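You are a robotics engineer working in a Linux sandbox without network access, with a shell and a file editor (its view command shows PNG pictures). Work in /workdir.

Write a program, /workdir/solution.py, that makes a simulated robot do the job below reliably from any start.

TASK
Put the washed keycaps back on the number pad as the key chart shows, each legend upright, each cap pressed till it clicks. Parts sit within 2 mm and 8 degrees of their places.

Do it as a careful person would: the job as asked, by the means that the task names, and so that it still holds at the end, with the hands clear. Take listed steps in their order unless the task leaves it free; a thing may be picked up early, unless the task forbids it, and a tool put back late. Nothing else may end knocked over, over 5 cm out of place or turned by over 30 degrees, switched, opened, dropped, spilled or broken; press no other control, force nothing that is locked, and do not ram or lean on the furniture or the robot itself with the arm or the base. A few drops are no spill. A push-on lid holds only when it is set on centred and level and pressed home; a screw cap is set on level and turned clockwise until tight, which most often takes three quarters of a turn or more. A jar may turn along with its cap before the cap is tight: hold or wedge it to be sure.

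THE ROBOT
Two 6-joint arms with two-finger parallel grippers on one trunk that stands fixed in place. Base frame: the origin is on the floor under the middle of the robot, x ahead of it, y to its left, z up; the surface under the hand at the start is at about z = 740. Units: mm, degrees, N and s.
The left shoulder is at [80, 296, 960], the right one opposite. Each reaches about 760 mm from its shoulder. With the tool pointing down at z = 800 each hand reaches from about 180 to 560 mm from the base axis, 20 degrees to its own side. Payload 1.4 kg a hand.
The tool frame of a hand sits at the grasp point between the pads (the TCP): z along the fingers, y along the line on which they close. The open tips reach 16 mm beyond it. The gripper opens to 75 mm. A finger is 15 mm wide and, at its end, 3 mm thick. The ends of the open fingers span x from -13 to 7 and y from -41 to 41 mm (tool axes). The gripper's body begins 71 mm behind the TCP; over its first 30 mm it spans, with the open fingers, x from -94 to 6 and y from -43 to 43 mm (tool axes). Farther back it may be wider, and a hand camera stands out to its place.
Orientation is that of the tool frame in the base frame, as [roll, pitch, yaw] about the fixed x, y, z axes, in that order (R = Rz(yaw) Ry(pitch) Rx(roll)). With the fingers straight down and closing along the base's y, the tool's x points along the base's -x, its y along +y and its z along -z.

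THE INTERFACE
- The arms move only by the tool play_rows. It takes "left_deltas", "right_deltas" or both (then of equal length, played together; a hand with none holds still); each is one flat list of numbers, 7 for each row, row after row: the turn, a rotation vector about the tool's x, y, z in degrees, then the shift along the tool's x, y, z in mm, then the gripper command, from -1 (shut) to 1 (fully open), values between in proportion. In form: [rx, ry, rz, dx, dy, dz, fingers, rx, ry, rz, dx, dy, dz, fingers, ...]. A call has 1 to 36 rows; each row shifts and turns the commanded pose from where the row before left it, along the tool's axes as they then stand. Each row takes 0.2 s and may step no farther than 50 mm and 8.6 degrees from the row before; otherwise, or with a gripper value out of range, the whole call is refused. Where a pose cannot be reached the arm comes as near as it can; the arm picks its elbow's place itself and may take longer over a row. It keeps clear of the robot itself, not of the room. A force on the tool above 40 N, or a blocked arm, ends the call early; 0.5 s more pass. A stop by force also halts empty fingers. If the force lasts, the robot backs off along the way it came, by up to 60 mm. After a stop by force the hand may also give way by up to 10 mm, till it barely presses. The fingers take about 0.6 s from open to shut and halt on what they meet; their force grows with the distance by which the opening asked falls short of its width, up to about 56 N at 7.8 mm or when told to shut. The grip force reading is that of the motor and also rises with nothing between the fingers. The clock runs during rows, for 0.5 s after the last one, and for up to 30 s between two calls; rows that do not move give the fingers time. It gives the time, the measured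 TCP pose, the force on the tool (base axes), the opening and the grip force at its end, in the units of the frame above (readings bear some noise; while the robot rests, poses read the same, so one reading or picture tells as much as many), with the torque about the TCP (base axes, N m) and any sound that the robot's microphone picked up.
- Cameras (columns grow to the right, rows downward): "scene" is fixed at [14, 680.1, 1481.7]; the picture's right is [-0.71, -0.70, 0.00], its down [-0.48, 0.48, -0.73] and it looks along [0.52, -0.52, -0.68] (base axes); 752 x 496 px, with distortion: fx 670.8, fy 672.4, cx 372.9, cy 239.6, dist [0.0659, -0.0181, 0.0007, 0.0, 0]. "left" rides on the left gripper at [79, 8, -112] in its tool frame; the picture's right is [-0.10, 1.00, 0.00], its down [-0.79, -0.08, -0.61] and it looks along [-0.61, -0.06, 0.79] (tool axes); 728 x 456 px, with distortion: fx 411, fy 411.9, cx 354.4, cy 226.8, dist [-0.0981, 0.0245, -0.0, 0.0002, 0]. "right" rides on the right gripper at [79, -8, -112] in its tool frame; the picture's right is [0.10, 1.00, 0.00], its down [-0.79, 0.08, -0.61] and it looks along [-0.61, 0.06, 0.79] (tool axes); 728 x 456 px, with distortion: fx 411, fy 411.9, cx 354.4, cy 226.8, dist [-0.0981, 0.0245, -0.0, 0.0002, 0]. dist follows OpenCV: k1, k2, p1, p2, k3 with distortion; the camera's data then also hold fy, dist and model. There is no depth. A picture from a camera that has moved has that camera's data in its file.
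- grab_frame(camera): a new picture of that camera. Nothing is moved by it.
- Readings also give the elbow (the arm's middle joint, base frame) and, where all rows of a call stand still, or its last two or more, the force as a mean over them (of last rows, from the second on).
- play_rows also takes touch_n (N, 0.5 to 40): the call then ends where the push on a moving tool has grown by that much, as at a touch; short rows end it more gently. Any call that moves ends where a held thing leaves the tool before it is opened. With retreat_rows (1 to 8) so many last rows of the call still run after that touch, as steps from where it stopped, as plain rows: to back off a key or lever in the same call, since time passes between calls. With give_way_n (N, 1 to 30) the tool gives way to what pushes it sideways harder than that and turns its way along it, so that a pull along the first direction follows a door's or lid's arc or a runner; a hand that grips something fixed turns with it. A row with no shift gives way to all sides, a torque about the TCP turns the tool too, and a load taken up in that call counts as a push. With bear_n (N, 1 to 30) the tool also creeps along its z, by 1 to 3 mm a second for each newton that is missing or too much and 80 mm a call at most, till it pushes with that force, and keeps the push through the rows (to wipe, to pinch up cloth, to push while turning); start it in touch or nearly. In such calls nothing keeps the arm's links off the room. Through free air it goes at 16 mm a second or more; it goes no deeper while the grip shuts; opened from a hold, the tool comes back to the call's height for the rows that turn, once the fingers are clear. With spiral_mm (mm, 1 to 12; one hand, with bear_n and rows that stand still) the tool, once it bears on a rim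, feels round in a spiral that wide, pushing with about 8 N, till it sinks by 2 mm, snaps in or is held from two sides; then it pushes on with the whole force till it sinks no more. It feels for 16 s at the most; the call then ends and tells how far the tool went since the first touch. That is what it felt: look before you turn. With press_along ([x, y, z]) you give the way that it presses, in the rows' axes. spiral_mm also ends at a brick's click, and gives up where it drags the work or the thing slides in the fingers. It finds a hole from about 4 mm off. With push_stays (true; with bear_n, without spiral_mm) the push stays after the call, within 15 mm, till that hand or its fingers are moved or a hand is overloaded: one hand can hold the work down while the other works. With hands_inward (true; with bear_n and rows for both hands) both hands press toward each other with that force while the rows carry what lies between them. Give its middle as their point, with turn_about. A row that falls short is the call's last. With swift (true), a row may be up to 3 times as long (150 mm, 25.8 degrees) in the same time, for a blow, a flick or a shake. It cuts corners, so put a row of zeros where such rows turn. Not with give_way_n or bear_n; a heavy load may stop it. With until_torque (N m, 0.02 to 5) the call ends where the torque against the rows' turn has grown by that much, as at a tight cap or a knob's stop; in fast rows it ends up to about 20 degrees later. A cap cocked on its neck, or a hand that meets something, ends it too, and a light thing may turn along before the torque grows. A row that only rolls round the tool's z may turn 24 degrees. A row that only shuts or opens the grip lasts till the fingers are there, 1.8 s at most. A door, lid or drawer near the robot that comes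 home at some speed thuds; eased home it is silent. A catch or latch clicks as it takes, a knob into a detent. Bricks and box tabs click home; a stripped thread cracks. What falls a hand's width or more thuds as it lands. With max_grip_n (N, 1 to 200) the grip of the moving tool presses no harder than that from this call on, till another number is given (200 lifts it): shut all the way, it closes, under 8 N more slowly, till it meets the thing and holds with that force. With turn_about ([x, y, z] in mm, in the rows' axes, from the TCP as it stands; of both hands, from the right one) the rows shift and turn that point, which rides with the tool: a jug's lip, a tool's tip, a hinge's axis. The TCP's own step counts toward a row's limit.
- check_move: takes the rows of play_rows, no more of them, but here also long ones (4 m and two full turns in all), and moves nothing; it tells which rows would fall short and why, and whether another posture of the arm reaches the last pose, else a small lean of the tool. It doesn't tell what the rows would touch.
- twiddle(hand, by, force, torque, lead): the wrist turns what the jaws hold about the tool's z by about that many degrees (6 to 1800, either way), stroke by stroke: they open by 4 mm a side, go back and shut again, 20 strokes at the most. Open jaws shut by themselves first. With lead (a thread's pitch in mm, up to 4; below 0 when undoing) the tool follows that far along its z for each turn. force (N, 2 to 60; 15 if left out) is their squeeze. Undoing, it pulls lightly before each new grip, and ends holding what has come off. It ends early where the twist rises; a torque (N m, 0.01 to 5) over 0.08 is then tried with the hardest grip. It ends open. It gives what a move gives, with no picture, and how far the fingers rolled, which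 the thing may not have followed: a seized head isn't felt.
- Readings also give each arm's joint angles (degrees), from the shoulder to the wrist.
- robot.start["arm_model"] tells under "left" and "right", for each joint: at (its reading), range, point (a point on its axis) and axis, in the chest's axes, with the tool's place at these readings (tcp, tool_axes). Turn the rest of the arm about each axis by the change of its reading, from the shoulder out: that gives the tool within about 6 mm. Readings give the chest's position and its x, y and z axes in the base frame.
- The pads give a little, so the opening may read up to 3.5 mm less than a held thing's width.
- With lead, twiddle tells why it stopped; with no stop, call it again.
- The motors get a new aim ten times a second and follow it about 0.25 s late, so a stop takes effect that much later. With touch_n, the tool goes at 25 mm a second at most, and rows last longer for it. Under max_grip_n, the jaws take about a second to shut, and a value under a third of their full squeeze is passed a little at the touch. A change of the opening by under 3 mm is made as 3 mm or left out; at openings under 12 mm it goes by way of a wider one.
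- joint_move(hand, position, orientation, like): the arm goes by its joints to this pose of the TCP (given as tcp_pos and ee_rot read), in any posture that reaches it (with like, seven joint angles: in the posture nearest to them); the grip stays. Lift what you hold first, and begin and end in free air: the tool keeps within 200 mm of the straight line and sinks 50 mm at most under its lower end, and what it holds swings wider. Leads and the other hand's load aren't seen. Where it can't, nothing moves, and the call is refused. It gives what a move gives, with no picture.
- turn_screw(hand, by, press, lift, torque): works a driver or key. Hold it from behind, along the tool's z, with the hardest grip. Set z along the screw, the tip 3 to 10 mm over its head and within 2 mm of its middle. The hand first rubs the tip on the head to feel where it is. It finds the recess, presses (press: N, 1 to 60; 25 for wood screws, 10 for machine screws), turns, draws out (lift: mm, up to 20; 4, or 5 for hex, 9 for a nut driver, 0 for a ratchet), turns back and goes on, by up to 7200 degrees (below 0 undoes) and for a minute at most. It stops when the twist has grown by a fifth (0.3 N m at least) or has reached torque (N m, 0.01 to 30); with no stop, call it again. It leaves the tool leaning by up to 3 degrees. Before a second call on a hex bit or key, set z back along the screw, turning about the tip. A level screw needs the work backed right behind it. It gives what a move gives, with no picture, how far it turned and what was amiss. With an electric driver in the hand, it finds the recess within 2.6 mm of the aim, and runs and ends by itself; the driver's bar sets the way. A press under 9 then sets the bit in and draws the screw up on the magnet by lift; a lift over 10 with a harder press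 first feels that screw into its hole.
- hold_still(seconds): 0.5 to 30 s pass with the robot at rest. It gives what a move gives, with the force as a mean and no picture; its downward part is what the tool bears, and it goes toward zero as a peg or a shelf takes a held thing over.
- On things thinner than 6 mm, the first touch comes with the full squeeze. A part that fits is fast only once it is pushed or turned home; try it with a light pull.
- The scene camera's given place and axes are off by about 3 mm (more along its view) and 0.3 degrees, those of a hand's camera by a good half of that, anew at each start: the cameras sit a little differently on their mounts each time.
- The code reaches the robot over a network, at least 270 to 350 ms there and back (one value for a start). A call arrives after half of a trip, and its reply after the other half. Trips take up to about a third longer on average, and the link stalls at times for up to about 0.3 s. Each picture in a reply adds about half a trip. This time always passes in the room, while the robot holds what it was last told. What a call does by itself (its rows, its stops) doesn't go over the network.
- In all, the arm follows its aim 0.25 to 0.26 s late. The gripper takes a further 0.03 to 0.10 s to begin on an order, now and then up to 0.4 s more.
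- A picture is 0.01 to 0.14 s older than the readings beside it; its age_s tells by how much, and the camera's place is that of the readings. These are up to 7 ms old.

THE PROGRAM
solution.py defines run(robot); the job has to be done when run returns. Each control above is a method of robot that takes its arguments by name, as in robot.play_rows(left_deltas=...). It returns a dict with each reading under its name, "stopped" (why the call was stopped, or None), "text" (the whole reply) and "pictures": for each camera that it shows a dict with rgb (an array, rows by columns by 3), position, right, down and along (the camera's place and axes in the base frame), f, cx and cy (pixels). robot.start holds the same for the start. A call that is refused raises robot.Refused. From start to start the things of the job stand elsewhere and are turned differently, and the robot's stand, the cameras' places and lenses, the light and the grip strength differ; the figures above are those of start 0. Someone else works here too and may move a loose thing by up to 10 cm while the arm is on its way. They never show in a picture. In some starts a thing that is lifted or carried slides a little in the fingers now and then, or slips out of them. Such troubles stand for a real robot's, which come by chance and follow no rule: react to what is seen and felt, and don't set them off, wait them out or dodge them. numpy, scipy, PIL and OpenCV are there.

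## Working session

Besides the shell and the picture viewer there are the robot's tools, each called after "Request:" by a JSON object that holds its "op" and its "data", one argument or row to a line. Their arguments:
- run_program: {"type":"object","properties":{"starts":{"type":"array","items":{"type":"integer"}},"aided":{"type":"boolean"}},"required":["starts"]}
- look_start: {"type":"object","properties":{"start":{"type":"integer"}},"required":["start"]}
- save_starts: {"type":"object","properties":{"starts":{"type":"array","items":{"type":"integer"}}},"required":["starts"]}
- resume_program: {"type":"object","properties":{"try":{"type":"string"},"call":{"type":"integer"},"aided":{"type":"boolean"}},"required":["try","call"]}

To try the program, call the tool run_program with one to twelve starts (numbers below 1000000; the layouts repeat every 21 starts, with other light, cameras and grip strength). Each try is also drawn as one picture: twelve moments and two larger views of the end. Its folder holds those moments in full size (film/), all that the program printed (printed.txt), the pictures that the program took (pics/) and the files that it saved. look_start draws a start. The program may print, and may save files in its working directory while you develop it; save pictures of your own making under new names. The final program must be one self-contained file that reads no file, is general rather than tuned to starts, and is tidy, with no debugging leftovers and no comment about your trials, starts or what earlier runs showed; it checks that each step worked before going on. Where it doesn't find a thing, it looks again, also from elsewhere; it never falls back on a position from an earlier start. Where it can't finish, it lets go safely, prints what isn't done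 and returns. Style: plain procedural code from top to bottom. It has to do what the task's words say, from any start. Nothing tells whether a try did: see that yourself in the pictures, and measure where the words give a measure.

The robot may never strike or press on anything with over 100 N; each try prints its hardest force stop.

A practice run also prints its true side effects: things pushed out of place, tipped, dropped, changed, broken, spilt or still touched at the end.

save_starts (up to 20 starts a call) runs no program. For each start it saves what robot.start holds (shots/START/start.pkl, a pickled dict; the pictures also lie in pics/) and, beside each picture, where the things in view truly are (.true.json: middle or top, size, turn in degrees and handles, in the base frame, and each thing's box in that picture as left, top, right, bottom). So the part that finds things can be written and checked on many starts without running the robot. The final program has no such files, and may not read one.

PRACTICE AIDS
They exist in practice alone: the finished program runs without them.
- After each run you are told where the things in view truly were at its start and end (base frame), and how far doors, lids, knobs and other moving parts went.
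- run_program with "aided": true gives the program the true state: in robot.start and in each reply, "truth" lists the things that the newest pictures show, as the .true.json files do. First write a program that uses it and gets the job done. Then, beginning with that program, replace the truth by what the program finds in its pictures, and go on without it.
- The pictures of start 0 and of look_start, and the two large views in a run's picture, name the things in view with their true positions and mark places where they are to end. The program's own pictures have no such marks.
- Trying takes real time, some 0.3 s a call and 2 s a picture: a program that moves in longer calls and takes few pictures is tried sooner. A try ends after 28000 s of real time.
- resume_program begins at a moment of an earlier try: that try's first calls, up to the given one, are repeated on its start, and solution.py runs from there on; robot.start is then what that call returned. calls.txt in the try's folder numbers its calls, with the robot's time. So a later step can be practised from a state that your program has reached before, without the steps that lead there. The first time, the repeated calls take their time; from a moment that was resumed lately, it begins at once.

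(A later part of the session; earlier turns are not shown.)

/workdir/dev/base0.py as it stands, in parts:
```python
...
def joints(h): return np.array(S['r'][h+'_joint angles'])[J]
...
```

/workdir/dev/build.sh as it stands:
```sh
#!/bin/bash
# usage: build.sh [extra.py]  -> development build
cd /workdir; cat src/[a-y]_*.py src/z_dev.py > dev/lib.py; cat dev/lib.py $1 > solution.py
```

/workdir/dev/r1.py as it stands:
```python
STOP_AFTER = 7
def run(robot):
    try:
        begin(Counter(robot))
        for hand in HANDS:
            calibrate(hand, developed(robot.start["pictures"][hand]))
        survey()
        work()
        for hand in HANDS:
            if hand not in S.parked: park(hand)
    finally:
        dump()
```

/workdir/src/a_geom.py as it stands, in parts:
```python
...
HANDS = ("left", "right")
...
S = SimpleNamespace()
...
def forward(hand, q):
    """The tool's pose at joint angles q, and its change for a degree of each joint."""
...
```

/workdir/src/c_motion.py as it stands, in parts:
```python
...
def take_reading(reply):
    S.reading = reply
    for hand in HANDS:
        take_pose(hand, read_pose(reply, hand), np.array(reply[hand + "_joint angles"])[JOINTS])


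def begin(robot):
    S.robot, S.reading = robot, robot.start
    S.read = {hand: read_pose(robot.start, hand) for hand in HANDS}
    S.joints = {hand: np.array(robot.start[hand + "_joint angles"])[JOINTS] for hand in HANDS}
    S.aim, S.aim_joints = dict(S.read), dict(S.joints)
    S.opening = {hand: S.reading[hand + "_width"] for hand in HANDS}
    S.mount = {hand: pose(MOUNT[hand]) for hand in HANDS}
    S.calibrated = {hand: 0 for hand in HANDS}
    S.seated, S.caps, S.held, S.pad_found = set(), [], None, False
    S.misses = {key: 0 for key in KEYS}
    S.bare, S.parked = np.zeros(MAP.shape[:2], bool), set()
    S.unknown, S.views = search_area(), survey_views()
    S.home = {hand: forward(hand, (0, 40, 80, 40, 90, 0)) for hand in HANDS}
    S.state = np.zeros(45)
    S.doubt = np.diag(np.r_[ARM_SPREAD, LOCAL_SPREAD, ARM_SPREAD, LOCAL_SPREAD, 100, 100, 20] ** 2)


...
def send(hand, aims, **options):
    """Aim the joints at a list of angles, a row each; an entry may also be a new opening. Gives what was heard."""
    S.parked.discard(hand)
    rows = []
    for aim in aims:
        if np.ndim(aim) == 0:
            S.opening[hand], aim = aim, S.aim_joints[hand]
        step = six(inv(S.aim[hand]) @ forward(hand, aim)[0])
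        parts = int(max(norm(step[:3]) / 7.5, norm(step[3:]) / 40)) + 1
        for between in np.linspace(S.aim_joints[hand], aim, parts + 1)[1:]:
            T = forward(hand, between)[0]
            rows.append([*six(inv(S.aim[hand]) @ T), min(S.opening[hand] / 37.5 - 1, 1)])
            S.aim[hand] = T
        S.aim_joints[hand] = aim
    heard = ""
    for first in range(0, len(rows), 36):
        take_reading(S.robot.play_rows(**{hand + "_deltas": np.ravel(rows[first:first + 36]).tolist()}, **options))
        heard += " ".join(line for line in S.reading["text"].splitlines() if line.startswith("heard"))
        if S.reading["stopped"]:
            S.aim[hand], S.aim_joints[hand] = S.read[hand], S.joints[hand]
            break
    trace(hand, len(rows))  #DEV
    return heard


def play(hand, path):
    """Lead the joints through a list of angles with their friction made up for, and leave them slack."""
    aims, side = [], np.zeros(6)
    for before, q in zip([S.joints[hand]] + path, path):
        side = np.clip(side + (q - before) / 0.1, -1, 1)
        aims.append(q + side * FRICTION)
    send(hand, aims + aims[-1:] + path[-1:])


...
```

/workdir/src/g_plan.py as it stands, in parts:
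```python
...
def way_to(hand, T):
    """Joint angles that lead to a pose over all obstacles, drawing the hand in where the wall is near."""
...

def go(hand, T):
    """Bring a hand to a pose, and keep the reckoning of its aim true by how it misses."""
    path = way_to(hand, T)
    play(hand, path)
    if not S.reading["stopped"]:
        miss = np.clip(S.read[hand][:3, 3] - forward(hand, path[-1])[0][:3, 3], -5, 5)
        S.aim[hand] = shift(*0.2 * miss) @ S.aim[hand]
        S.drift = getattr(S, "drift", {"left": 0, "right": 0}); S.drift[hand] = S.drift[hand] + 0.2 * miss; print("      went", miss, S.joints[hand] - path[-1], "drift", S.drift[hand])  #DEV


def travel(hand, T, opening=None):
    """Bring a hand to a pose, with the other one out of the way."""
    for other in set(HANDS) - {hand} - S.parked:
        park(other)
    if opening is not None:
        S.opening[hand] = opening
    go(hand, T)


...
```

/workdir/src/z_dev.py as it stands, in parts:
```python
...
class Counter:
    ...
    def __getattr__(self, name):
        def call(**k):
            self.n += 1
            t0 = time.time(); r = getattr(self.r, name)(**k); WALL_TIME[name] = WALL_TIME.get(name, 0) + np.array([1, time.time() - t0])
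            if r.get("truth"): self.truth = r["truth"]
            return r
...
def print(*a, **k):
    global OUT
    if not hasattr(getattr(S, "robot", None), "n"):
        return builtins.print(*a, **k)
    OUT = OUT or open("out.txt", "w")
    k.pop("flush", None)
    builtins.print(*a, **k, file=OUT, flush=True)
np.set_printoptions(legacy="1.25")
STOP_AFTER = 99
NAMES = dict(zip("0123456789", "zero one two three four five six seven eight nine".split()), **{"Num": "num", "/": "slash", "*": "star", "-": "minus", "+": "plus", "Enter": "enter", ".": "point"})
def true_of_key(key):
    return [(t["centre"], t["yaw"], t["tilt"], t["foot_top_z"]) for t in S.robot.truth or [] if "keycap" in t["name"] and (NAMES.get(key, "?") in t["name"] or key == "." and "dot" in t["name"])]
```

```bash
cd /workdir && cat src/f_world.py
```

```text
# ---------------------------------------------------------------- keeping track of the things

CELL = 2.5
MAP = np.dstack(np.meshgrid(np.arange(50, 950, CELL), np.arange(-600, 750, CELL), TABLE_Z, indexing="ij"))
COARSE = MAP[::6, ::6]


def in_view(picture, points, hidden=None):
    """The share of these points, given in the camera's frame, that the picture shows."""
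    shown = np.ones(picture["rgb"].shape[:2]) if hidden is None else ~hidden
    return sampled(picture, shown, points.reshape(1, -1, 3)).mean()


def see_pad(hand, picture, front):
    """Fit the pad where it is expected or, failing that, wherever it is. Gives its pose in the camera's frame."""
    model, T = pad_model(S.seated), inv(camera_pose(hand)) @ pad_pose()
    good = lambda seen: seen.share > 0.65 and seen.count > 150
    if S.pad_found:
        shown = in_view(picture, apply(T, [seat(key)[:3, 3] for key in KEYS]), outline_mask(picture, joined(front)[0]))
        if shown < 0.3 or T[2, 3] > 420:
            return None
        seen = fit(picture, slid(picture, T, model, front, 30), model, front, (3, 3, 3, 8, 8, 8))
        print("      pad %.2f %d shown %.1f" % (seen.share, seen.count, shown), difference(camera_pose(hand) @ seen.T, pad_pose()))  #DEV
        if good(seen):
            S.doubt[PAD_STATE, PAD_STATE] += np.diag(np.square([0.3, 0.3, 0.15]))
            learn(hand, seen, on_pad=True)
            return seen.T
        if seen.share > 0.55 or seen.points < 300:
            return None
        S.pad_found = False
    seen = search_pad(hand, picture, front)
    print("      search %.2f %d" % (seen.share, seen.count), six(camera_pose(hand) @ seen.T))  #DEV
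    if not good(seen):
        return None
    T = camera_pose(hand) @ seen.T
    S.state[PAD_STATE], S.pad_found = (T[0, 3], T[1, 3], yaw_of(T)), True
    S.doubt[PAD_STATE, PAD_STATE] += np.diag(np.square([50, 50, 20]))
    learn(hand, seen, on_pad=True)
    return seen.T


def add_reading(cap, picture, T, hidden):
    """Read the legend of a cap that stands at T in the camera's frame, if its top is in plain view."""
    face = apply(T, [(x, y, CAP_HEIGHT) for x in (-5, 0, 5) for y in (-5, 0, 5)])
    doubt = read_legend(top_face(picture, T, cap.kind), cap.kind) if in_view(picture, face, hidden) > 0.99 else None
    if doubt is not None:
        total = np.minimum(cap.doubt, 0.75 * UNLIKELY) + doubt
        cap.doubt = total - total.min()
    return doubt is not None


def lose(cap, T):
    """Forget a cap, and mark the mat around T for a new search."""
    print("   LOSE", getattr(cap, "key", None), T[:3, 3])  #DEV
    S.caps = [other for other in S.caps if other is not cap]
    S.unknown[norm(COARSE[..., :2] - T[:2, 3], axis=2) < 130] = 3


def note_cap(hand, picture, seen, hidden):
    """Enter a fitted cap in the list of loose caps."""
    T, distance = camera_pose(hand) @ seen.T, norm(seen.T[:3, 3]) + (0 if seen.whole else 300)
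    cap = min(S.caps, key=lambda cap: norm(cap.T[:2, 3] - T[:2, 3]), default=None)
    if cap is not None and norm(cap.T[:2, 3] - T[:2, 3]) < 22:
        twist = wrap(yaw_of(T) - yaw_of(cap.T), 180 if extra_size(cap.kind).any() else 90)
        if seen.kind != cap.kind or abs(twist) > 20:
            if distance > max(cap.distance, 220):
                return
            S.caps = [other for other in S.caps if other is not cap]
            cap = None
    else:
        cap = None
    if cap is None:
        doubt = np.array([[10.0 * (colour_of(key) != colour_of(seen.kind))] * 4 for key in KEYS])
        cap, twist = SimpleNamespace(T=T, kind=seen.kind, doubt=doubt, distance=np.inf, handled=0), 0
        S.caps.append(cap)
    yaw = yaw_of(cap.T) + twist
    if distance < cap.distance + 60 or distance < 220:
        cap.T, cap.distance = flat(*T[:2, 3], yaw), distance
    cap.seen = seen.T @ flat(0, 0, round(wrap(yaw - yaw_of(T)) / 90) * 90, 0)
    if seen.whole:
        add_reading(cap, picture, cap.seen, hidden)


def see_caps(hand, picture, front):
    """Find the loose caps in a picture, and forget those whose places are bare."""
    found, to_camera = find_caps(hand, picture, front), inv(camera_pose(hand))
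    hidden = outline_mask(picture, joined(front)[0])
    for cap in S.caps:
        cap.seen, T, model = None, to_camera @ cap.T, cap_model(cap.kind)
        near = [seen for seen in found if norm(seen.T[:3, 3] - T[:3, 3]) < 22]
        if T[2, 3] > 250 or any(seen.whole for seen in near):
            continue
        if in_view(picture, apply(T, model[0][0, 4:])) > 0.99:
            others = front + [placed(to_camera @ other.T, cap_model(other.kind)) for other in S.caps
                              if other is not cap and norm(other.T - cap.T) < 60]
            seen = fit(picture, slid(picture, T, model, others, 18), model, others, (1.5, 1.5, 6, 4, 4, 4), (4, 3, 2, 2))
            if seen.share > 0.75 and seen.count > 25:
                seen.kind, seen.whole = cap.kind, True
                found = [other for other in found if not any(other is same for same in near)] + [seen]
    for seen in found:
        if seen.whole and seen.share > 0.75:
            learn(hand, seen)
    for seen in found:
        note_cap(hand, picture, seen, hidden)
    bare, to_camera = ~picture["things"] & ~hidden, inv(camera_pose(hand))
    around = block((0, 0), 7, 4, 0, CAP_HEIGHT)
    for cap in list(S.caps):
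        if cap.seen is None and in_view(picture, apply(to_camera @ cap.T, around), ~bare) > 0.95:
            lose(cap, cap.T)
    points = apply(to_camera, MAP)
    S.bare |= (sampled(picture, bare, points) > 0.99) & (points[..., 2] < 600)


def see_held(hand, picture, cap):
    """Check by its legend that the held cap is still where it was gripped; if not, try to measure it anew."""
    front = [own_gripper(hand)]
    model, T = cap_model(cap.kind), inv(cap.grip @ S.mount[hand])
    i, quarter = divmod(cap.doubt.argmin(), 4)
    in_place = lambda T: legend_shift(top_face(picture, T, cap.kind), KEYS[i], quarter) < 1.3
    cap.seen = T if in_place(T) else None
    print("      held", S.match, "w", S.reading[hand + "_width"])  #DEV
    if cap.seen is None:
        seen = fit(picture, slid(picture, T, model, front, 15), model, front, (6, 6, 6, 3, 3, 3))
        print("      REFIT %.2f %d" % (seen.share, seen.count), six(cap.grip @ S.mount[hand] @ seen.T), "tip", apply(inv(S.mount[hand] @ seen.T), TIP), in_place(seen.T), S.match)  #DEV
        if seen.share > 0.8 and in_place(seen.T):
            cap.grip, cap.seen = inv(S.mount[hand] @ seen.T), seen.T


def look(hand):
    """Take a picture and bring all that is known up to date."""
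    picture = snapshot(hand)
    if S.reading[hand + "_width"] > 70:
        calibrate(hand, picture)
    front = [own_gripper(hand)]
    if S.held is not None:
        see_held(hand, picture, S.held)
        front.append(placed(inv(S.held.grip @ S.mount[hand]), cap_model(S.held.kind)))
    S.pad_seen = see_pad(hand, picture, front)
    if S.pad_found:
        T = inv(camera_pose(hand)) @ pad_pose() if S.pad_seen is None else S.pad_seen
        front.append(placed(T, pad_model(S.seated)))
    see_caps(hand, picture, front)
    return picture


def name_caps():
    """Give each cap, loose or held, the key that fits best with all the legends read."""
    caps = S.caps + ([] if S.held is None else [S.held])
    keys = [key for key in KEYS if key not in S.seated]
    for cap in caps:
        cap.key = None
    if caps and keys:
        doubts = [[cap.doubt[KEYS.index(key)].min() + cap.distance / 200 for key in keys] for cap in caps]
        for i, j in zip(*linear_sum_assignment(doubts)):
            caps[i].key = keys[j]


def upright_turns(cap):
    """The turns about its own axis after which the cap's frame may point to the top of its legend."""
    doubt = cap.doubt[KEYS.index(cap.key)]
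    return [90 * quarter for quarter in np.argsort(doubt) if doubt[quarter] < doubt.min() + 6]


def is_sure(cap):
    others = [cap.doubt[i].min() for i, key in enumerate(KEYS) if key != cap.key and key not in S.seated]
    turns = upright_turns(cap)
    return (cap.doubt[KEYS.index(cap.key)].min() + 12 < min(others, default=UNLIKELY)
            and (len(turns) == 1 or cap.key in ("0", "/", "+")))
```

```bash
cd /workdir && cat src/b_edges.py src/d_see.py src/e_legend.py
```

```text
# ---------------------------------------------------------------- solid models

EDGES = np.array([(0, 1), (1, 2), (2, 3), (3, 0), (4, 5), (5, 6), (6, 7), (7, 4), (0, 4), (1, 5), (2, 6), (3, 7)])
FACES = np.array([(0, 1, 5), (1, 2, 6), (2, 3, 7), (3, 0, 4), (4, 5, 6), (0, 2, 1)])
TOP_FACE = 4


def block(middle, foot, top, z0, z1):
    """The eight corners of a tapered block with the given half sizes at foot and top."""
    signs = np.array([(1, 1), (-1, 1), (-1, -1), (1, -1)])
    return np.r_[np.c_[signs * foot + middle, [z0] * 4], np.c_[signs * top + middle, [z1] * 4]]


def colour_of(key):
    return ORANGE if key == "Enter" else DARK if key in ("Num", "/", "*", "-", "+") else LIGHT


def extra_size(key):
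    return np.array([key in ("+", "Enter"), key == "0"]) * PITCH / 2


def cap_model(key):
    extra = extra_size(key)
    return block((0, 0), 9 + extra, 6.87 + extra, 0, CAP_HEIGHT)[None], np.array([colour_of(key)])


def seat(key):
    return shift(*np.multiply(CHART[key], PITCH), SEAT_Z)


def pad_model(seated):
    solids = [block((5.27, 0), (62, 46.13), (62, 46.13), 2, PLATE_Z - 0.8),
              block((0, 0), (48.62, 39.05), (48.62, 39.05), PLATE_Z - 0.02, PLATE_Z)]
    colours = [CASE, PLATE]
    for key in CHART:
        at = seat(key)[:2, 3]
        solids.append(block(at, 6.96, 5.32, PLATE_Z, PLATE_Z + 4.67))
        solids.append(block(at, (2.6, 3.35), (2.6, 3.35), PLATE_Z + 4.67, PLATE_Z + 8.04))
        colours += [BLACK, RED]
        if key in seated:
            solids.append(apply(seat(key), cap_model(key)[0][0]))
            colours.append(colour_of(key))
        else:
            solids += [block(at, half, half, PLATE_Z + 8.04, STEM_TOP) for half in ((1.95, 0.55), (0.55, 1.95))]
            colours += [RED, RED]
    return np.array(solids), np.array(colours)


TIP = np.array([6.4, 0, 15.0])


def gripper_model(width):
    """Both fingers and the gripper's body, in the tool frame."""
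    solids = []
    for inner in (-width / 2 - 1e-3, width / 2 + 1e-3):
        rings = [[(front, inner, z), (back, inner, z),
                  (back, inner + np.sign(inner) * thick, z), (front, inner + np.sign(inner) * thick, z)]
                 for front, back, thick, z in ((6.4, -5.3, 2.75, 14.8), (6.2, -25.4, 7.56, -11.3), (7, -42.8, 23.95, -53.2))]
        solids += [rings[1] + rings[0], rings[2] + rings[1]]
    half = (50, 62)
    solids.append(block((-44, 0), half, half, -85, -57))
    return np.array(solids, float), np.full(5, FINGER)


def placed(T, model):
    return apply(T, model[0]), model[1]


def joined(models):
    return np.concatenate([m[0] for m in models]), np.concatenate([m[1] for m in models])


# ---------------------------------------------------------------- fitting models to a picture

def contrast(a, b):
    """The direction of the change of colour from b to a; against the mat, mostly what no shading of the other gives."""
    change = COLOURS[a] - COLOURS[b]
    if MAT in (a, b) and FINGER not in (a, b):
        other = COLOURS[a + b - MAT] / norm(COLOURS[a + b - MAT])
        change = change - SHADE * (change @ other) * other
    return change / max(norm(change), 1)


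SHADE = 0.85
CONTRAST = np.array([[contrast(a, b) for b in range(len(COLOURS))] for a in range(len(COLOURS))])


def project(picture, points):
    x, y = points[..., 0] / points[..., 2], points[..., 1] / points[..., 2]
    k1, k2, p1, p2, k3 = picture["dist"]
    r = x * x + y * y
    return np.stack([picture["f"] * (x * k + 2 * p1 * x * y + p2 * (r + 2 * x * x)) + picture["cx"],
                     picture["fy"] * (y * k + p1 * (r + 2 * y * y) + 2 * p2 * x * y) + picture["cy"]], -1)


def rays(picture, pixels):
    K = np.array([[picture["f"], 0, picture["cx"]], [0, picture["fy"], picture["cy"]], [0, 0, 1]])
    plain = cv2.undistortPoints(np.asarray(pixels, float).reshape(-1, 1, 2), K, np.asarray(picture["dist"], float))
    return np.c_[plain[:, 0], np.ones(len(plain))]


def cast(solids, directions):
    """For each ray from the camera: the depth, solid and face that it meets first."""
    a, b, c = (solids[:, FACES[:, i]] for i in range(3))
    normals = np.cross(b - a, c - a)
    normals *= np.sign((normals * (a - solids.mean(1)[:, None])).sum(2))[..., None]
    offsets = (normals * a).sum(2)
    outline = solids[..., :2] / np.maximum(solids[..., 2:], 1)
    depth, solid, face = np.full(len(directions), 1e9), np.full(len(directions), -1), np.zeros(len(directions), int)
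    x, y = directions[:, 0], directions[:, 1]
    for i, (low, high) in enumerate(zip(outline.min(1), outline.max(1))):
        k = np.nonzero((x >= low[0]) & (x <= high[0]) & (y >= low[1]) & (y <= high[1]))[0]
        slope = directions[k] @ normals[i].T
        t = offsets[i] / np.where(abs(slope) < 1e-9, 1e-9, slope)
        entry = np.where(slope < 0, t, 0)
        first = entry.max(1)
        hit = (first < np.where(slope >= 0, t, 1e9).min(1)) & (first < depth[k])
        depth[k[hit]], solid[k[hit]], face[k[hit]] = first[hit], i, entry.argmax(1)[hit]
    return depth, solid, face


def edge_points(picture, scene, count, spacing=3.0):
    """Points on the visible edges of the scene's first solids, their normals, and the change of colour across."""
    solids, colours = scene
    starts, ends = (solids[:count, EDGES[:, i]].reshape(-1, 3) for i in range(2))
    across = ends / ends[:, 2:] - starts / starts[:, 2:]
    length = norm(across, axis=1) * picture["f"] * (np.minimum(starts[:, 2], ends[:, 2]) > 20)
    n = np.clip((length - 2) // spacing, 0, 150).astype(int)
    edge = np.repeat(np.arange(len(n)), n)
    part = (np.arange(len(edge)) - np.repeat(np.cumsum(n) - n, n) + 1) / (n[edge] + 1)
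    points = starts[edge] + (ends - starts)[edge] * part[:, None]
    normals = across[edge][:, [1, 0, 2]] * (-1, 1, 0) / norm(across[edge], axis=1)[:, None]
    directions, pixels = points / points[:, 2:], project(picture, points)
    inside = ((pixels > 4) & (pixels < np.array(picture["rgb"].shape[1::-1]) - 5) & (abs(directions[:, :2]) < 1.2)).all(1)
    points, normals, directions = points[inside], normals[inside], directions[inside]
    probes = [directions + normals * offset / picture["f"] for offset in (0, 0.3, -0.3, 1.6, -1.6)]
    depth, solid, _ = (a.reshape(5, -1) for a in cast(solids, np.vstack(probes)))
    seen = np.r_[colours, MAT][solid]
    good = (depth[0] > points[:, 2] - 0.3) & (seen[1] == seen[3]) & (seen[2] == seen[4]) & (seen[1] != seen[2])
    return points[good], normals[good], CONTRAST[seen[1], seen[2]][good]


def find_edges(picture, points, normals, change, reach):
    """Search across each model edge for the picture's edge: its place, direction and weight."""
    pixels = project(picture, points)
    normals = project(picture, points + normals * 0.01) - pixels
    normals /= norm(normals, axis=1)[:, None]
    steps = np.arange(-reach - 2, reach + 2.01, 0.25)
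    line = (pixels[:, None] + normals[:, None] * steps[:, None]).astype(np.float32)
    values = cv2.remap(picture["rgb"], line[..., 0], line[..., 1], cv2.INTER_CUBIC, borderMode=cv2.BORDER_REPLICATE)
    profile = np.einsum("nsc,nc->ns", values, change)
    slope = gaussian_filter1d(profile, 2.5, axis=1, order=1) * 4
    i, k = np.arange(len(slope)), 8 + (slope * np.exp(-0.5 * (steps / (1.5 * reach)) ** 2))[:, 8:-8].argmax(1)
    for _ in range(2):
        k = k + np.where(slope[i, k + 1] > slope[i, k], 1, np.where(slope[i, k - 1] > slope[i, k], -1, 0))
    before, peak, after = slope[i, k - 1], slope[i, k], slope[i, k + 1]
    offset = steps[k] + np.clip(0.5 * (before - after) / np.minimum(before - 2 * peak + after, -1e-6), -1, 1) / 4
    weight = np.minimum(peak / 10, 1) * ((peak > 2.5) & (peak >= before) & (peak >= after))
    return pixels + normals * offset[:, None], normals, weight


def slid(picture, T, model, others, reach):
    """Slide a model across the picture, by up to so many pixels, to where its edges match best."""
    points, normals, change = edge_points(picture, joined([placed(T, model)] + others), len(model[0]), 5.0)
    if len(points) < 10:
        return T
    smooth = cv2.GaussianBlur(picture["rgb"], (0, 0), 1.2)
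    steps = np.arange(-reach, reach + 0.1, 1.5)
    moves = np.dstack(np.meshgrid(steps, steps)).reshape(-1, 2)
    pixels = project(picture, points)[:, None] + moves
    ahead, behind = (cv2.remap(smooth, (pixels + side * normals[:, None, :2]).astype(np.float32), None,
                               cv2.INTER_LINEAR, borderMode=cv2.BORDER_REPLICATE) for side in (1.5, -1.5))
    match = np.tanh(np.einsum("nsc,nc->ns", ahead - behind, change) / 25).mean(0)
    return shift(*moves[match.argmax()] * points[:, 2].mean() / picture["f"], 0) @ T


def fit(picture, T, model, others, spread, reaches=(6, 4, 2, 2)):
    """Refine a model's pose T in the camera's frame by its edges.

    spread is how far T may be off, about and along the model's own axes. Gives the pose,
    the information that the picture holds on it, and the share and count of matching edges."""
    guess, prior = T, np.diag(1 / np.square(np.array(spread, float)))
    for reach in reaches:
        points, normals, change = edge_points(picture, joined([placed(T, model)] + others), len(model[0]))
        if len(points) < 10:
            return SimpleNamespace(T=guess, information=np.zeros((6, 6)), share=0.0, count=0, points=0)
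        found, normals, strength = find_edges(picture, points, normals, change, reach)
        points = apply(inv(T), points)
        pixels = project(picture, apply(T, points))
        J = np.stack([((project(picture, apply(T @ pose(d / 100), points)) - pixels) * normals).sum(1) * 100
                      for d in np.eye(6)], 1)
        for _ in range(4):
            error = ((found - project(picture, apply(T, points))) * normals).sum(1)
            weight = strength / (1 + (4 * error / reach) ** 2)
            information = J.T @ (J * weight[:, None])
            T = T @ pose(np.linalg.solve(information + prior, J.T @ (weight * error) + prior @ six(inv(T) @ guess)))
    good = (strength > 0) & (abs(error) < 0.8)
    if DEBUG:  #DEV
        picture.setdefault("marks", []).append((found - normals * error[:, None], good))  #DEV
    return SimpleNamespace(T=T, information=information, share=good.mean(), count=int(good.sum()), points=len(good))


# ---------------------------------------------------------------- finding things

def developed(picture):
    """A copy of the picture with its colours balanced on the green mat, and a mask of what is not mat."""
    rgb = picture["rgb"].astype(np.float32)
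    smooth = cv2.GaussianBlur(rgb, (0, 0), 1.0)
    logs = np.log(smooth + 3)
    hue = logs[..., 1:2] - logs[..., ::2]
    green = (hue[..., 0] > 0.2) & (hue.sum(2) > 0.5) & (hue[..., 1] > 0.05)
    if not green.any():
        green[:] = True
    mask = (norm((hue - np.median(hue[green], axis=0)) * (0.8, 1.15), axis=2) > 0.25).astype(np.uint8)
    for operation in (cv2.MORPH_OPEN, cv2.MORPH_CLOSE):
        mask = cv2.morphologyEx(mask, operation, np.ones((3, 3), np.uint8))
    gain = COLOURS[MAT] / np.maximum(np.median(smooth[green], axis=0), 1)
    return dict(picture, rgb=rgb * gain.astype(np.float32), things=mask > 0)


def snapshot(hand, tag=""):
    reply = S.robot.grab_frame(camera=hand)
    picture = developed(reply["pictures"][hand])
    keep(hand, picture, reply, tag)  #DEV
    return picture


def own_gripper(hand):
    return placed(inv(S.mount[hand]), gripper_model(S.reading[hand + "_width"]))


def calibrate(hand, picture):
    """Find how the camera truly sits on the hand, from the outline of the open fingers."""
    solids, colours = gripper_model(S.reading[hand + "_width"])
    given = inv(pose(MOUNT[hand]))
    seen = fit(picture, given, (solids[:4], colours[:4]), [placed(given, (solids[4:], colours[4:]))],
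               (0.1, 0.1, 0.1, 4, 4, 4), (12, 8, 5, 3, 2, 2))
    if seen.count > S.calibrated[hand]:
        S.mount[hand], S.calibrated[hand] = inv(seen.T), seen.count
    return seen


def outline_mask(picture, solids, margin=0):
    mask = np.zeros(picture["rgb"].shape[:2], np.uint8)
    for solid in solids:
        line = solid[EDGES[:, 0]] + (solid[EDGES[:, 1]] - solid[EDGES[:, 0]]) * np.linspace(0, 1, 5)[:, None, None]
        line = line[line[..., 2] > 5]
        line = line[(abs(line[:, :2]) < 1.6 * line[:, 2:]).all(1)]
        if len(line) > 2:
            hull = cv2.convexHull((project(picture, line) * 16).round().astype(np.int32))
            cv2.fillConvexPoly(mask, hull, 1, shift=4)
    return cv2.dilate(mask, np.ones((2 * margin + 1,) * 2, np.uint8)) > 0


def on_plane(picture, camera, pixel, z):
    direction = camera[:3, :3] @ rays(picture, pixel)[0]
    return camera[:3, 3] + direction * (z - camera[2, 3]) / min(direction[2], -0.05)


def sampled(picture, image, points):
    """The image at points given in the camera's frame; zero where they are out of view."""
    ahead = (abs(points[..., :2]) < 1.3 * points[..., 2:]).all(-1)
    pixels = np.where(ahead[..., None], project(picture, np.where(ahead[..., None], points, 1)), -9)
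    return cv2.remap(np.asarray(image, np.float32), pixels.astype(np.float32), None, cv2.INTER_LINEAR)


def search_pad(hand, picture, front):
    """Look for the pad anywhere in the picture, by comparing its drawn likeness with a view from above."""
    camera, model = camera_pose(hand), pad_model(S.seated)
    step, level = 1.5, TABLE_Z + 20
    x, y = np.meshgrid(np.arange(250, 800, step), np.arange(-250, 450, step), indexing="ij")
    points = apply(inv(camera), np.dstack([x, y, np.full_like(x, level)]))
    known = sampled(picture, ~outline_mask(picture, joined(front)[0], 5), points)[..., None] > 0.99
    view = (sampled(picture, picture["rgb"] / COLOURS[MAT], points) - 1) * known
    view = cv2.GaussianBlur(np.clip(view, -1, 1.2), (0, 0), 1.2)
    near = np.dstack([*np.meshgrid(*[np.arange(-60, 61) * step] * 2, indexing="ij"), np.zeros((121, 121))])
    guesses = []
    for yaw in range(-30, 31, 6):
        place = np.array([520, 100, level])
        for _ in range(2):
            directions = apply(inv(camera), place + near).reshape(-1, 3)
            solids = placed(inv(camera) @ flat(*place[:2], yaw), model)[0]
            hit = cast(solids, directions / np.maximum(directions[:, 2:], 1))[1]
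            likeness = (COLOURS[np.r_[model[1], MAT][hit]] / COLOURS[MAT] - 1).reshape(121, 121, 3)
            likeness = cv2.GaussianBlur(likeness.astype(np.float32), (0, 0), 1.2)
            match = cv2.matchTemplate(view, likeness, cv2.TM_CCORR_NORMED)
            i, j = np.unravel_index(np.nan_to_num(match).argmax(), match.shape)
            place = np.array([x[i + 60, 0], y[0, j + 60], level])
        guesses.append((match[i, j], flat(*place[:2], yaw)))
    guesses.sort(key=lambda guess: -guess[0])
    fits = [fit(picture, inv(camera) @ T, model, front, (6, 6, 6, 15, 15, 15), (8, 6, 4, 3, 2, 2))
            for _, T in guesses[:3]]
    return max(fits, key=lambda seen: seen.share * seen.count)


def fit_patch(picture, camera, patch, hidden, front):
    """Fit a cap to a patch of the picture that is of about a cap's size."""
    middle = np.argwhere(patch).mean(0)[::-1]
    place = on_plane(picture, camera, middle, TABLE_Z + 6)
    red, _, blue = np.median(picture["rgb"][patch], axis=0)
    kinds = ["Enter"] if blue < 0.58 * red else ["1", "0"] if blue < 1.06 * red else ["-", "+"]
    tries, size = [], patch.sum()
    for kind in kinds:
        for yaw in range(0, 180 if extra_size(kind).any() else 90, 10):
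            T = flat(*place[:2], yaw)
            hull = cv2.convexHull(project(picture, apply(inv(camera) @ T, cap_model(kind)[0][0])).astype(np.float32))
            moments = cv2.moments(hull)
            centre = np.array([moments["m10"], moments["m01"]]) / moments["m00"]
            T[:2, 3] += (place - on_plane(picture, camera, centre, TABLE_Z + 6))[:2]
            drawn = np.zeros(patch.shape, np.uint8)
            cv2.fillConvexPoly(drawn, ((hull + middle - centre) * 16).astype(np.int32), 1, shift=4)
            both = drawn[patch].sum()
            tries.append((both / (size + drawn[~hidden].sum() - both), kind, T))
    overlap, kind, T = max(tries, key=lambda t: t[0])
    seen = fit(picture, inv(camera) @ T, cap_model(kind), front, (1.5, 1.5, 10, 5, 5, 5), (4, 3, 2, 2))
    seen.kind, seen.overlap = kind, overlap
    return seen


def find_caps(hand, picture, front):
    """Fit a cap to each cap-sized patch on the mat; front lists the models of what else is in view."""
    camera, hidden = camera_pose(hand), outline_mask(picture, joined(front)[0], 4)
    rim = np.pad(hidden[3:-3, 3:-3], 3, constant_values=True)
    rim = cv2.dilate(rim.astype(np.uint8), np.ones((3, 3), np.uint8)) > 0
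    count, labels, stats, middles = cv2.connectedComponentsWithStats((picture["things"] & ~hidden).astype(np.uint8))
    found = []
    for i in range(1, count):
        distance = apply(inv(camera), on_plane(picture, camera, middles[i], TABLE_Z + 6))[2]
        if 150 < stats[i, 4] * (distance / picture["f"]) ** 2 < 1500 and distance < 450:
            seen = fit_patch(picture, camera, labels == i, hidden, front)
            seen.whole = not rim[labels == i].any() and seen.overlap > 0.7 and seen.share > 0.5
            if seen.overlap > 0.6 and seen.share > 0.5:
                found.append(seen)
    return found


# ---------------------------------------------------------------- reading legends

# Each legend as pen strokes, in tenths of a millimetre to the right of and above the cap's middle.
STROKES = {
    "Num": "-49,-15 -49,18 -26,-15 -26,18 | -13,9 -12,-12 -5,-14 4,-13 4,9 | 18,-15 19,8 33,7 33,-15 | 33,7 47,8 49,-15",
    "/": "-7,-36 7,36",
    "*": "-2,15 -2,28 | -17,18 -2,15 12,18 | -11,2 -2,15 7,2",
    "-": "-28,15 30,15",
    "+": "-29,6 29,6 | 0,-23 0,35",
    ".": "0,-28 0,-30",
    "Enter": "-34,14 -51,14 -51,-13 -34,-13 | -51,1 -36,1 | -22,-14 -22,5 -6,5 -6,-14 | 7,12 7,-14 "
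             "| 32,-12 20,-12 20,4 32,4 35,-3 20,-3 | 46,-13 46,6 51,7",
    "0": "0,33 13,28 19,10 19,-10 13,-28 0,-33 -13,-28 -19,-10 -19,10 -13,28 0,33",
    "1": "-15,24 3,33 3,-31 | -16,-31 21,-31",
    "2": "-19,21 -9,31 5,31 17,22 13,6 -14,-19 -21,-32 19,-32",
    "3": "-18,23 -9,32 10,31 19,19 9,1 -2,1 | 9,1 20,-16 14,-30 -7,-33 -20,-22",
    "4": "13,-32 13,32 5,29 -25,-17 22,-17",
    "5": "17,33 -15,33 -17,2 3,7 17,3 22,-16 12,-30 -6,-32 -19,-23",
    "6": "16,25 2,33 -13,27 -20,6 -16,-25 -1,-33 16,-28 19,-8 11,3 -3,4 -20,-5 | -25,-50 25,-50",
    "7": "-19,32 22,32 0,-8 -6,-33",
    "8": "0,2 13,7 19,21 9,33 -9,33 -19,21 -13,7 0,2 15,-4 21,-19 11,-32 -11,-32 -21,-19 -15,-4 0,2",
    "9": "-19,-24 -6,-32 12,-27 20,-2 14,27 0,34 -17,29 -21,9 -11,-4 8,-3 19,8 | -25,-50 25,-50"}
KEYS = list(CHART)
UNLIKELY = 40.0
LEGIBLE = 0.68


def drawn_legend(key):
    """A key's legend at four pixels to the millimetre."""
    ink = np.zeros((720, 720), np.uint8)
    for stroke in STROKES[key].split("|"):
        points = np.array([point.split(",") for point in stroke.split()], int) * (4, -4) + 360
        cv2.polylines(ink, [points], False, 255, 30 if key in ("Num", "Enter", "*") else 46)
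    ink = cv2.resize(ink, (72, 72), interpolation=cv2.INTER_AREA).astype(np.float32)
    return (ink + ink[::-1, ::-1]) / 2 if key in ("0", "/") else ink


LEGENDS = {key: drawn_legend(key) for key in KEYS}
SHIFTS = np.dstack(np.meshgrid(*[np.arange(-12, 13)] * 2, indexing="ij"))


def top_face(picture, T, kind):
    """The ink on the top of the cap at T, how the camera blurs it, and how much it can tell."""
    steps = (23.5 - np.arange(48)) / 4
    points = apply(T, np.dstack([*np.meshgrid(steps, steps, indexing="ij"), np.full((48, 48), CAP_HEIGHT)]))
    ink = sampled(picture, picture["rgb"].mean(2), points) * (-1 if colour_of(kind) == LIGHT else 1)
    pixels = project(picture, points)
    spread = np.c_[pixels[25, 24] - pixels[24, 24], pixels[24, 25] - pixels[24, 24]]
    blur = np.exp(-0.5 * np.square(SHIFTS[4:-4, 4:-4] @ spread.T / 0.8).sum(2)).astype(np.float32)
    return SimpleNamespace(ink=ink - cv2.GaussianBlur(ink, (0, 0), 12), blur=blur,
                           worth=min(abs(np.linalg.det(spread)) * 150, 60))


def likeness(face, key, quarter):
    """How well a face matches a legend turned by so many quarters, at each of the shifts."""
    legend = cv2.filter2D(np.rot90(LEGENDS[key], quarter), -1, face.blur)
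    legend -= cv2.GaussianBlur(legend, (0, 0), 12)
    return np.maximum(cv2.matchTemplate(legend, face.ink, cv2.TM_CCOEFF_NORMED), 0)


def legend_shift(face, key, quarter=0):
    """How far from its place on the face the legend appears; infinite if it does not."""
    match = likeness(face, key, quarter)
    S.match = match.max(), SHIFTS.reshape(-1, 2)[match.argmax()] / 4  #DEV
    return norm(SHIFTS.reshape(-1, 2)[match.argmax()]) / 4 if match.max() > LEGIBLE else np.inf


def read_legend(face, kind):
    """For each key and quarter turn: how unlikely it is that the face shows that legend. None if it shows none."""
    doubt = np.full((len(KEYS), 4), np.inf)
    for i, key in enumerate(KEYS):
        for quarter in range(4):
            if colour_of(key) == colour_of(kind) and (np.roll(extra_size(key), quarter) == extra_size(kind)).all():
                doubt[i, quarter] = (face.worth * np.log(1.02 - likeness(face, key, quarter) ** 2)
                                     + 0.35 * np.square(SHIFTS).sum(2)).min()
    i, quarter = divmod(doubt.argmin(), 4)
    return np.minimum(doubt - doubt.min(), UNLIKELY) if legend_shift(face, KEYS[i], quarter) < 1.5 else None
```

```bash
cd /workdir && python3 - <<'E'
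import re
p='src/c_motion.py'; s=open(p).read()
s=s.replace('''def play(hand, path):''','''def renew_aim(hand):
    """Send the arm to where it stands, so that its commanded pose is known exactly."""
    try:
        reply = S.robot.joint_move(hand=hand, position=S.reading[hand + "_tcp_pos"],
                                   orientation=S.reading[hand + "_ee_rot"])
    except S.robot.Refused:
        print("      RENEW REFUSED")  #DEV
        return
    S.aim[hand], S.aim_joints[hand], S.fresh[hand] = S.read[hand], S.joints[hand], 40
    take_reading(reply)


def play(hand, path):''')
s=s.replace('''            S.aim[hand], S.aim_joints[hand] = S.read[hand], S.joints[hand]
            break
''','''            S.aim[hand], S.aim_joints[hand], S.fresh[hand] = S.read[hand], S.joints[hand], 0
            break
''')
s=s.replace('''    S.parked.discard(hand)
    rows = []''','''    S.parked.discard(hand)
    S.fresh[hand] -= 1
    rows = []''')
s=s.replace('''    S.calibrated = {hand: 0 for hand in HANDS}
''','''    S.calibrated, S.fresh = {hand: 0 for hand in HANDS}, {hand: 0 for hand in HANDS}
''')
open(p,'w').write(s)
p='src/g_plan.py'; s=open(p).read()
a=s.index('def go(hand, T):'); b=s.index('def travel(')
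s=s[:a]+'''def go(hand, T):
    if S.fresh[hand] <= 0:
        renew_aim(hand)
    path = way_to(hand, T)
    play(hand, path)
    print("      went", S.read[hand][:3, 3] - forward(hand, path[-1])[0][:3, 3], S.joints[hand] - path[-1])  #DEV


'''+s[b:]
open(p,'w').write(s)
p='src/z_dev.py'; s=open(p).read()
s=s.replace("            self.n += 1\n","            self.n += 1\n            if self.n > MAX_CALLS: raise RuntimeError('too many calls')\n")
s=s.replace("STOP_AFTER = 99\n","STOP_AFTER = 99\nMAX_CALLS = 1100\n")
open(p,'w').write(s)
E
sed -i 's/^STOP_AFTER = 7/STOP_AFTER = 99/' dev/r1.py && bash dev/build.sh dev/r1.py && python3 -c "import solution"; df -h /workdir | tail -1; du -sh runs
```

```text
/dev/vda        252G  3.1G   79G   4% /
1.7G	runs
```

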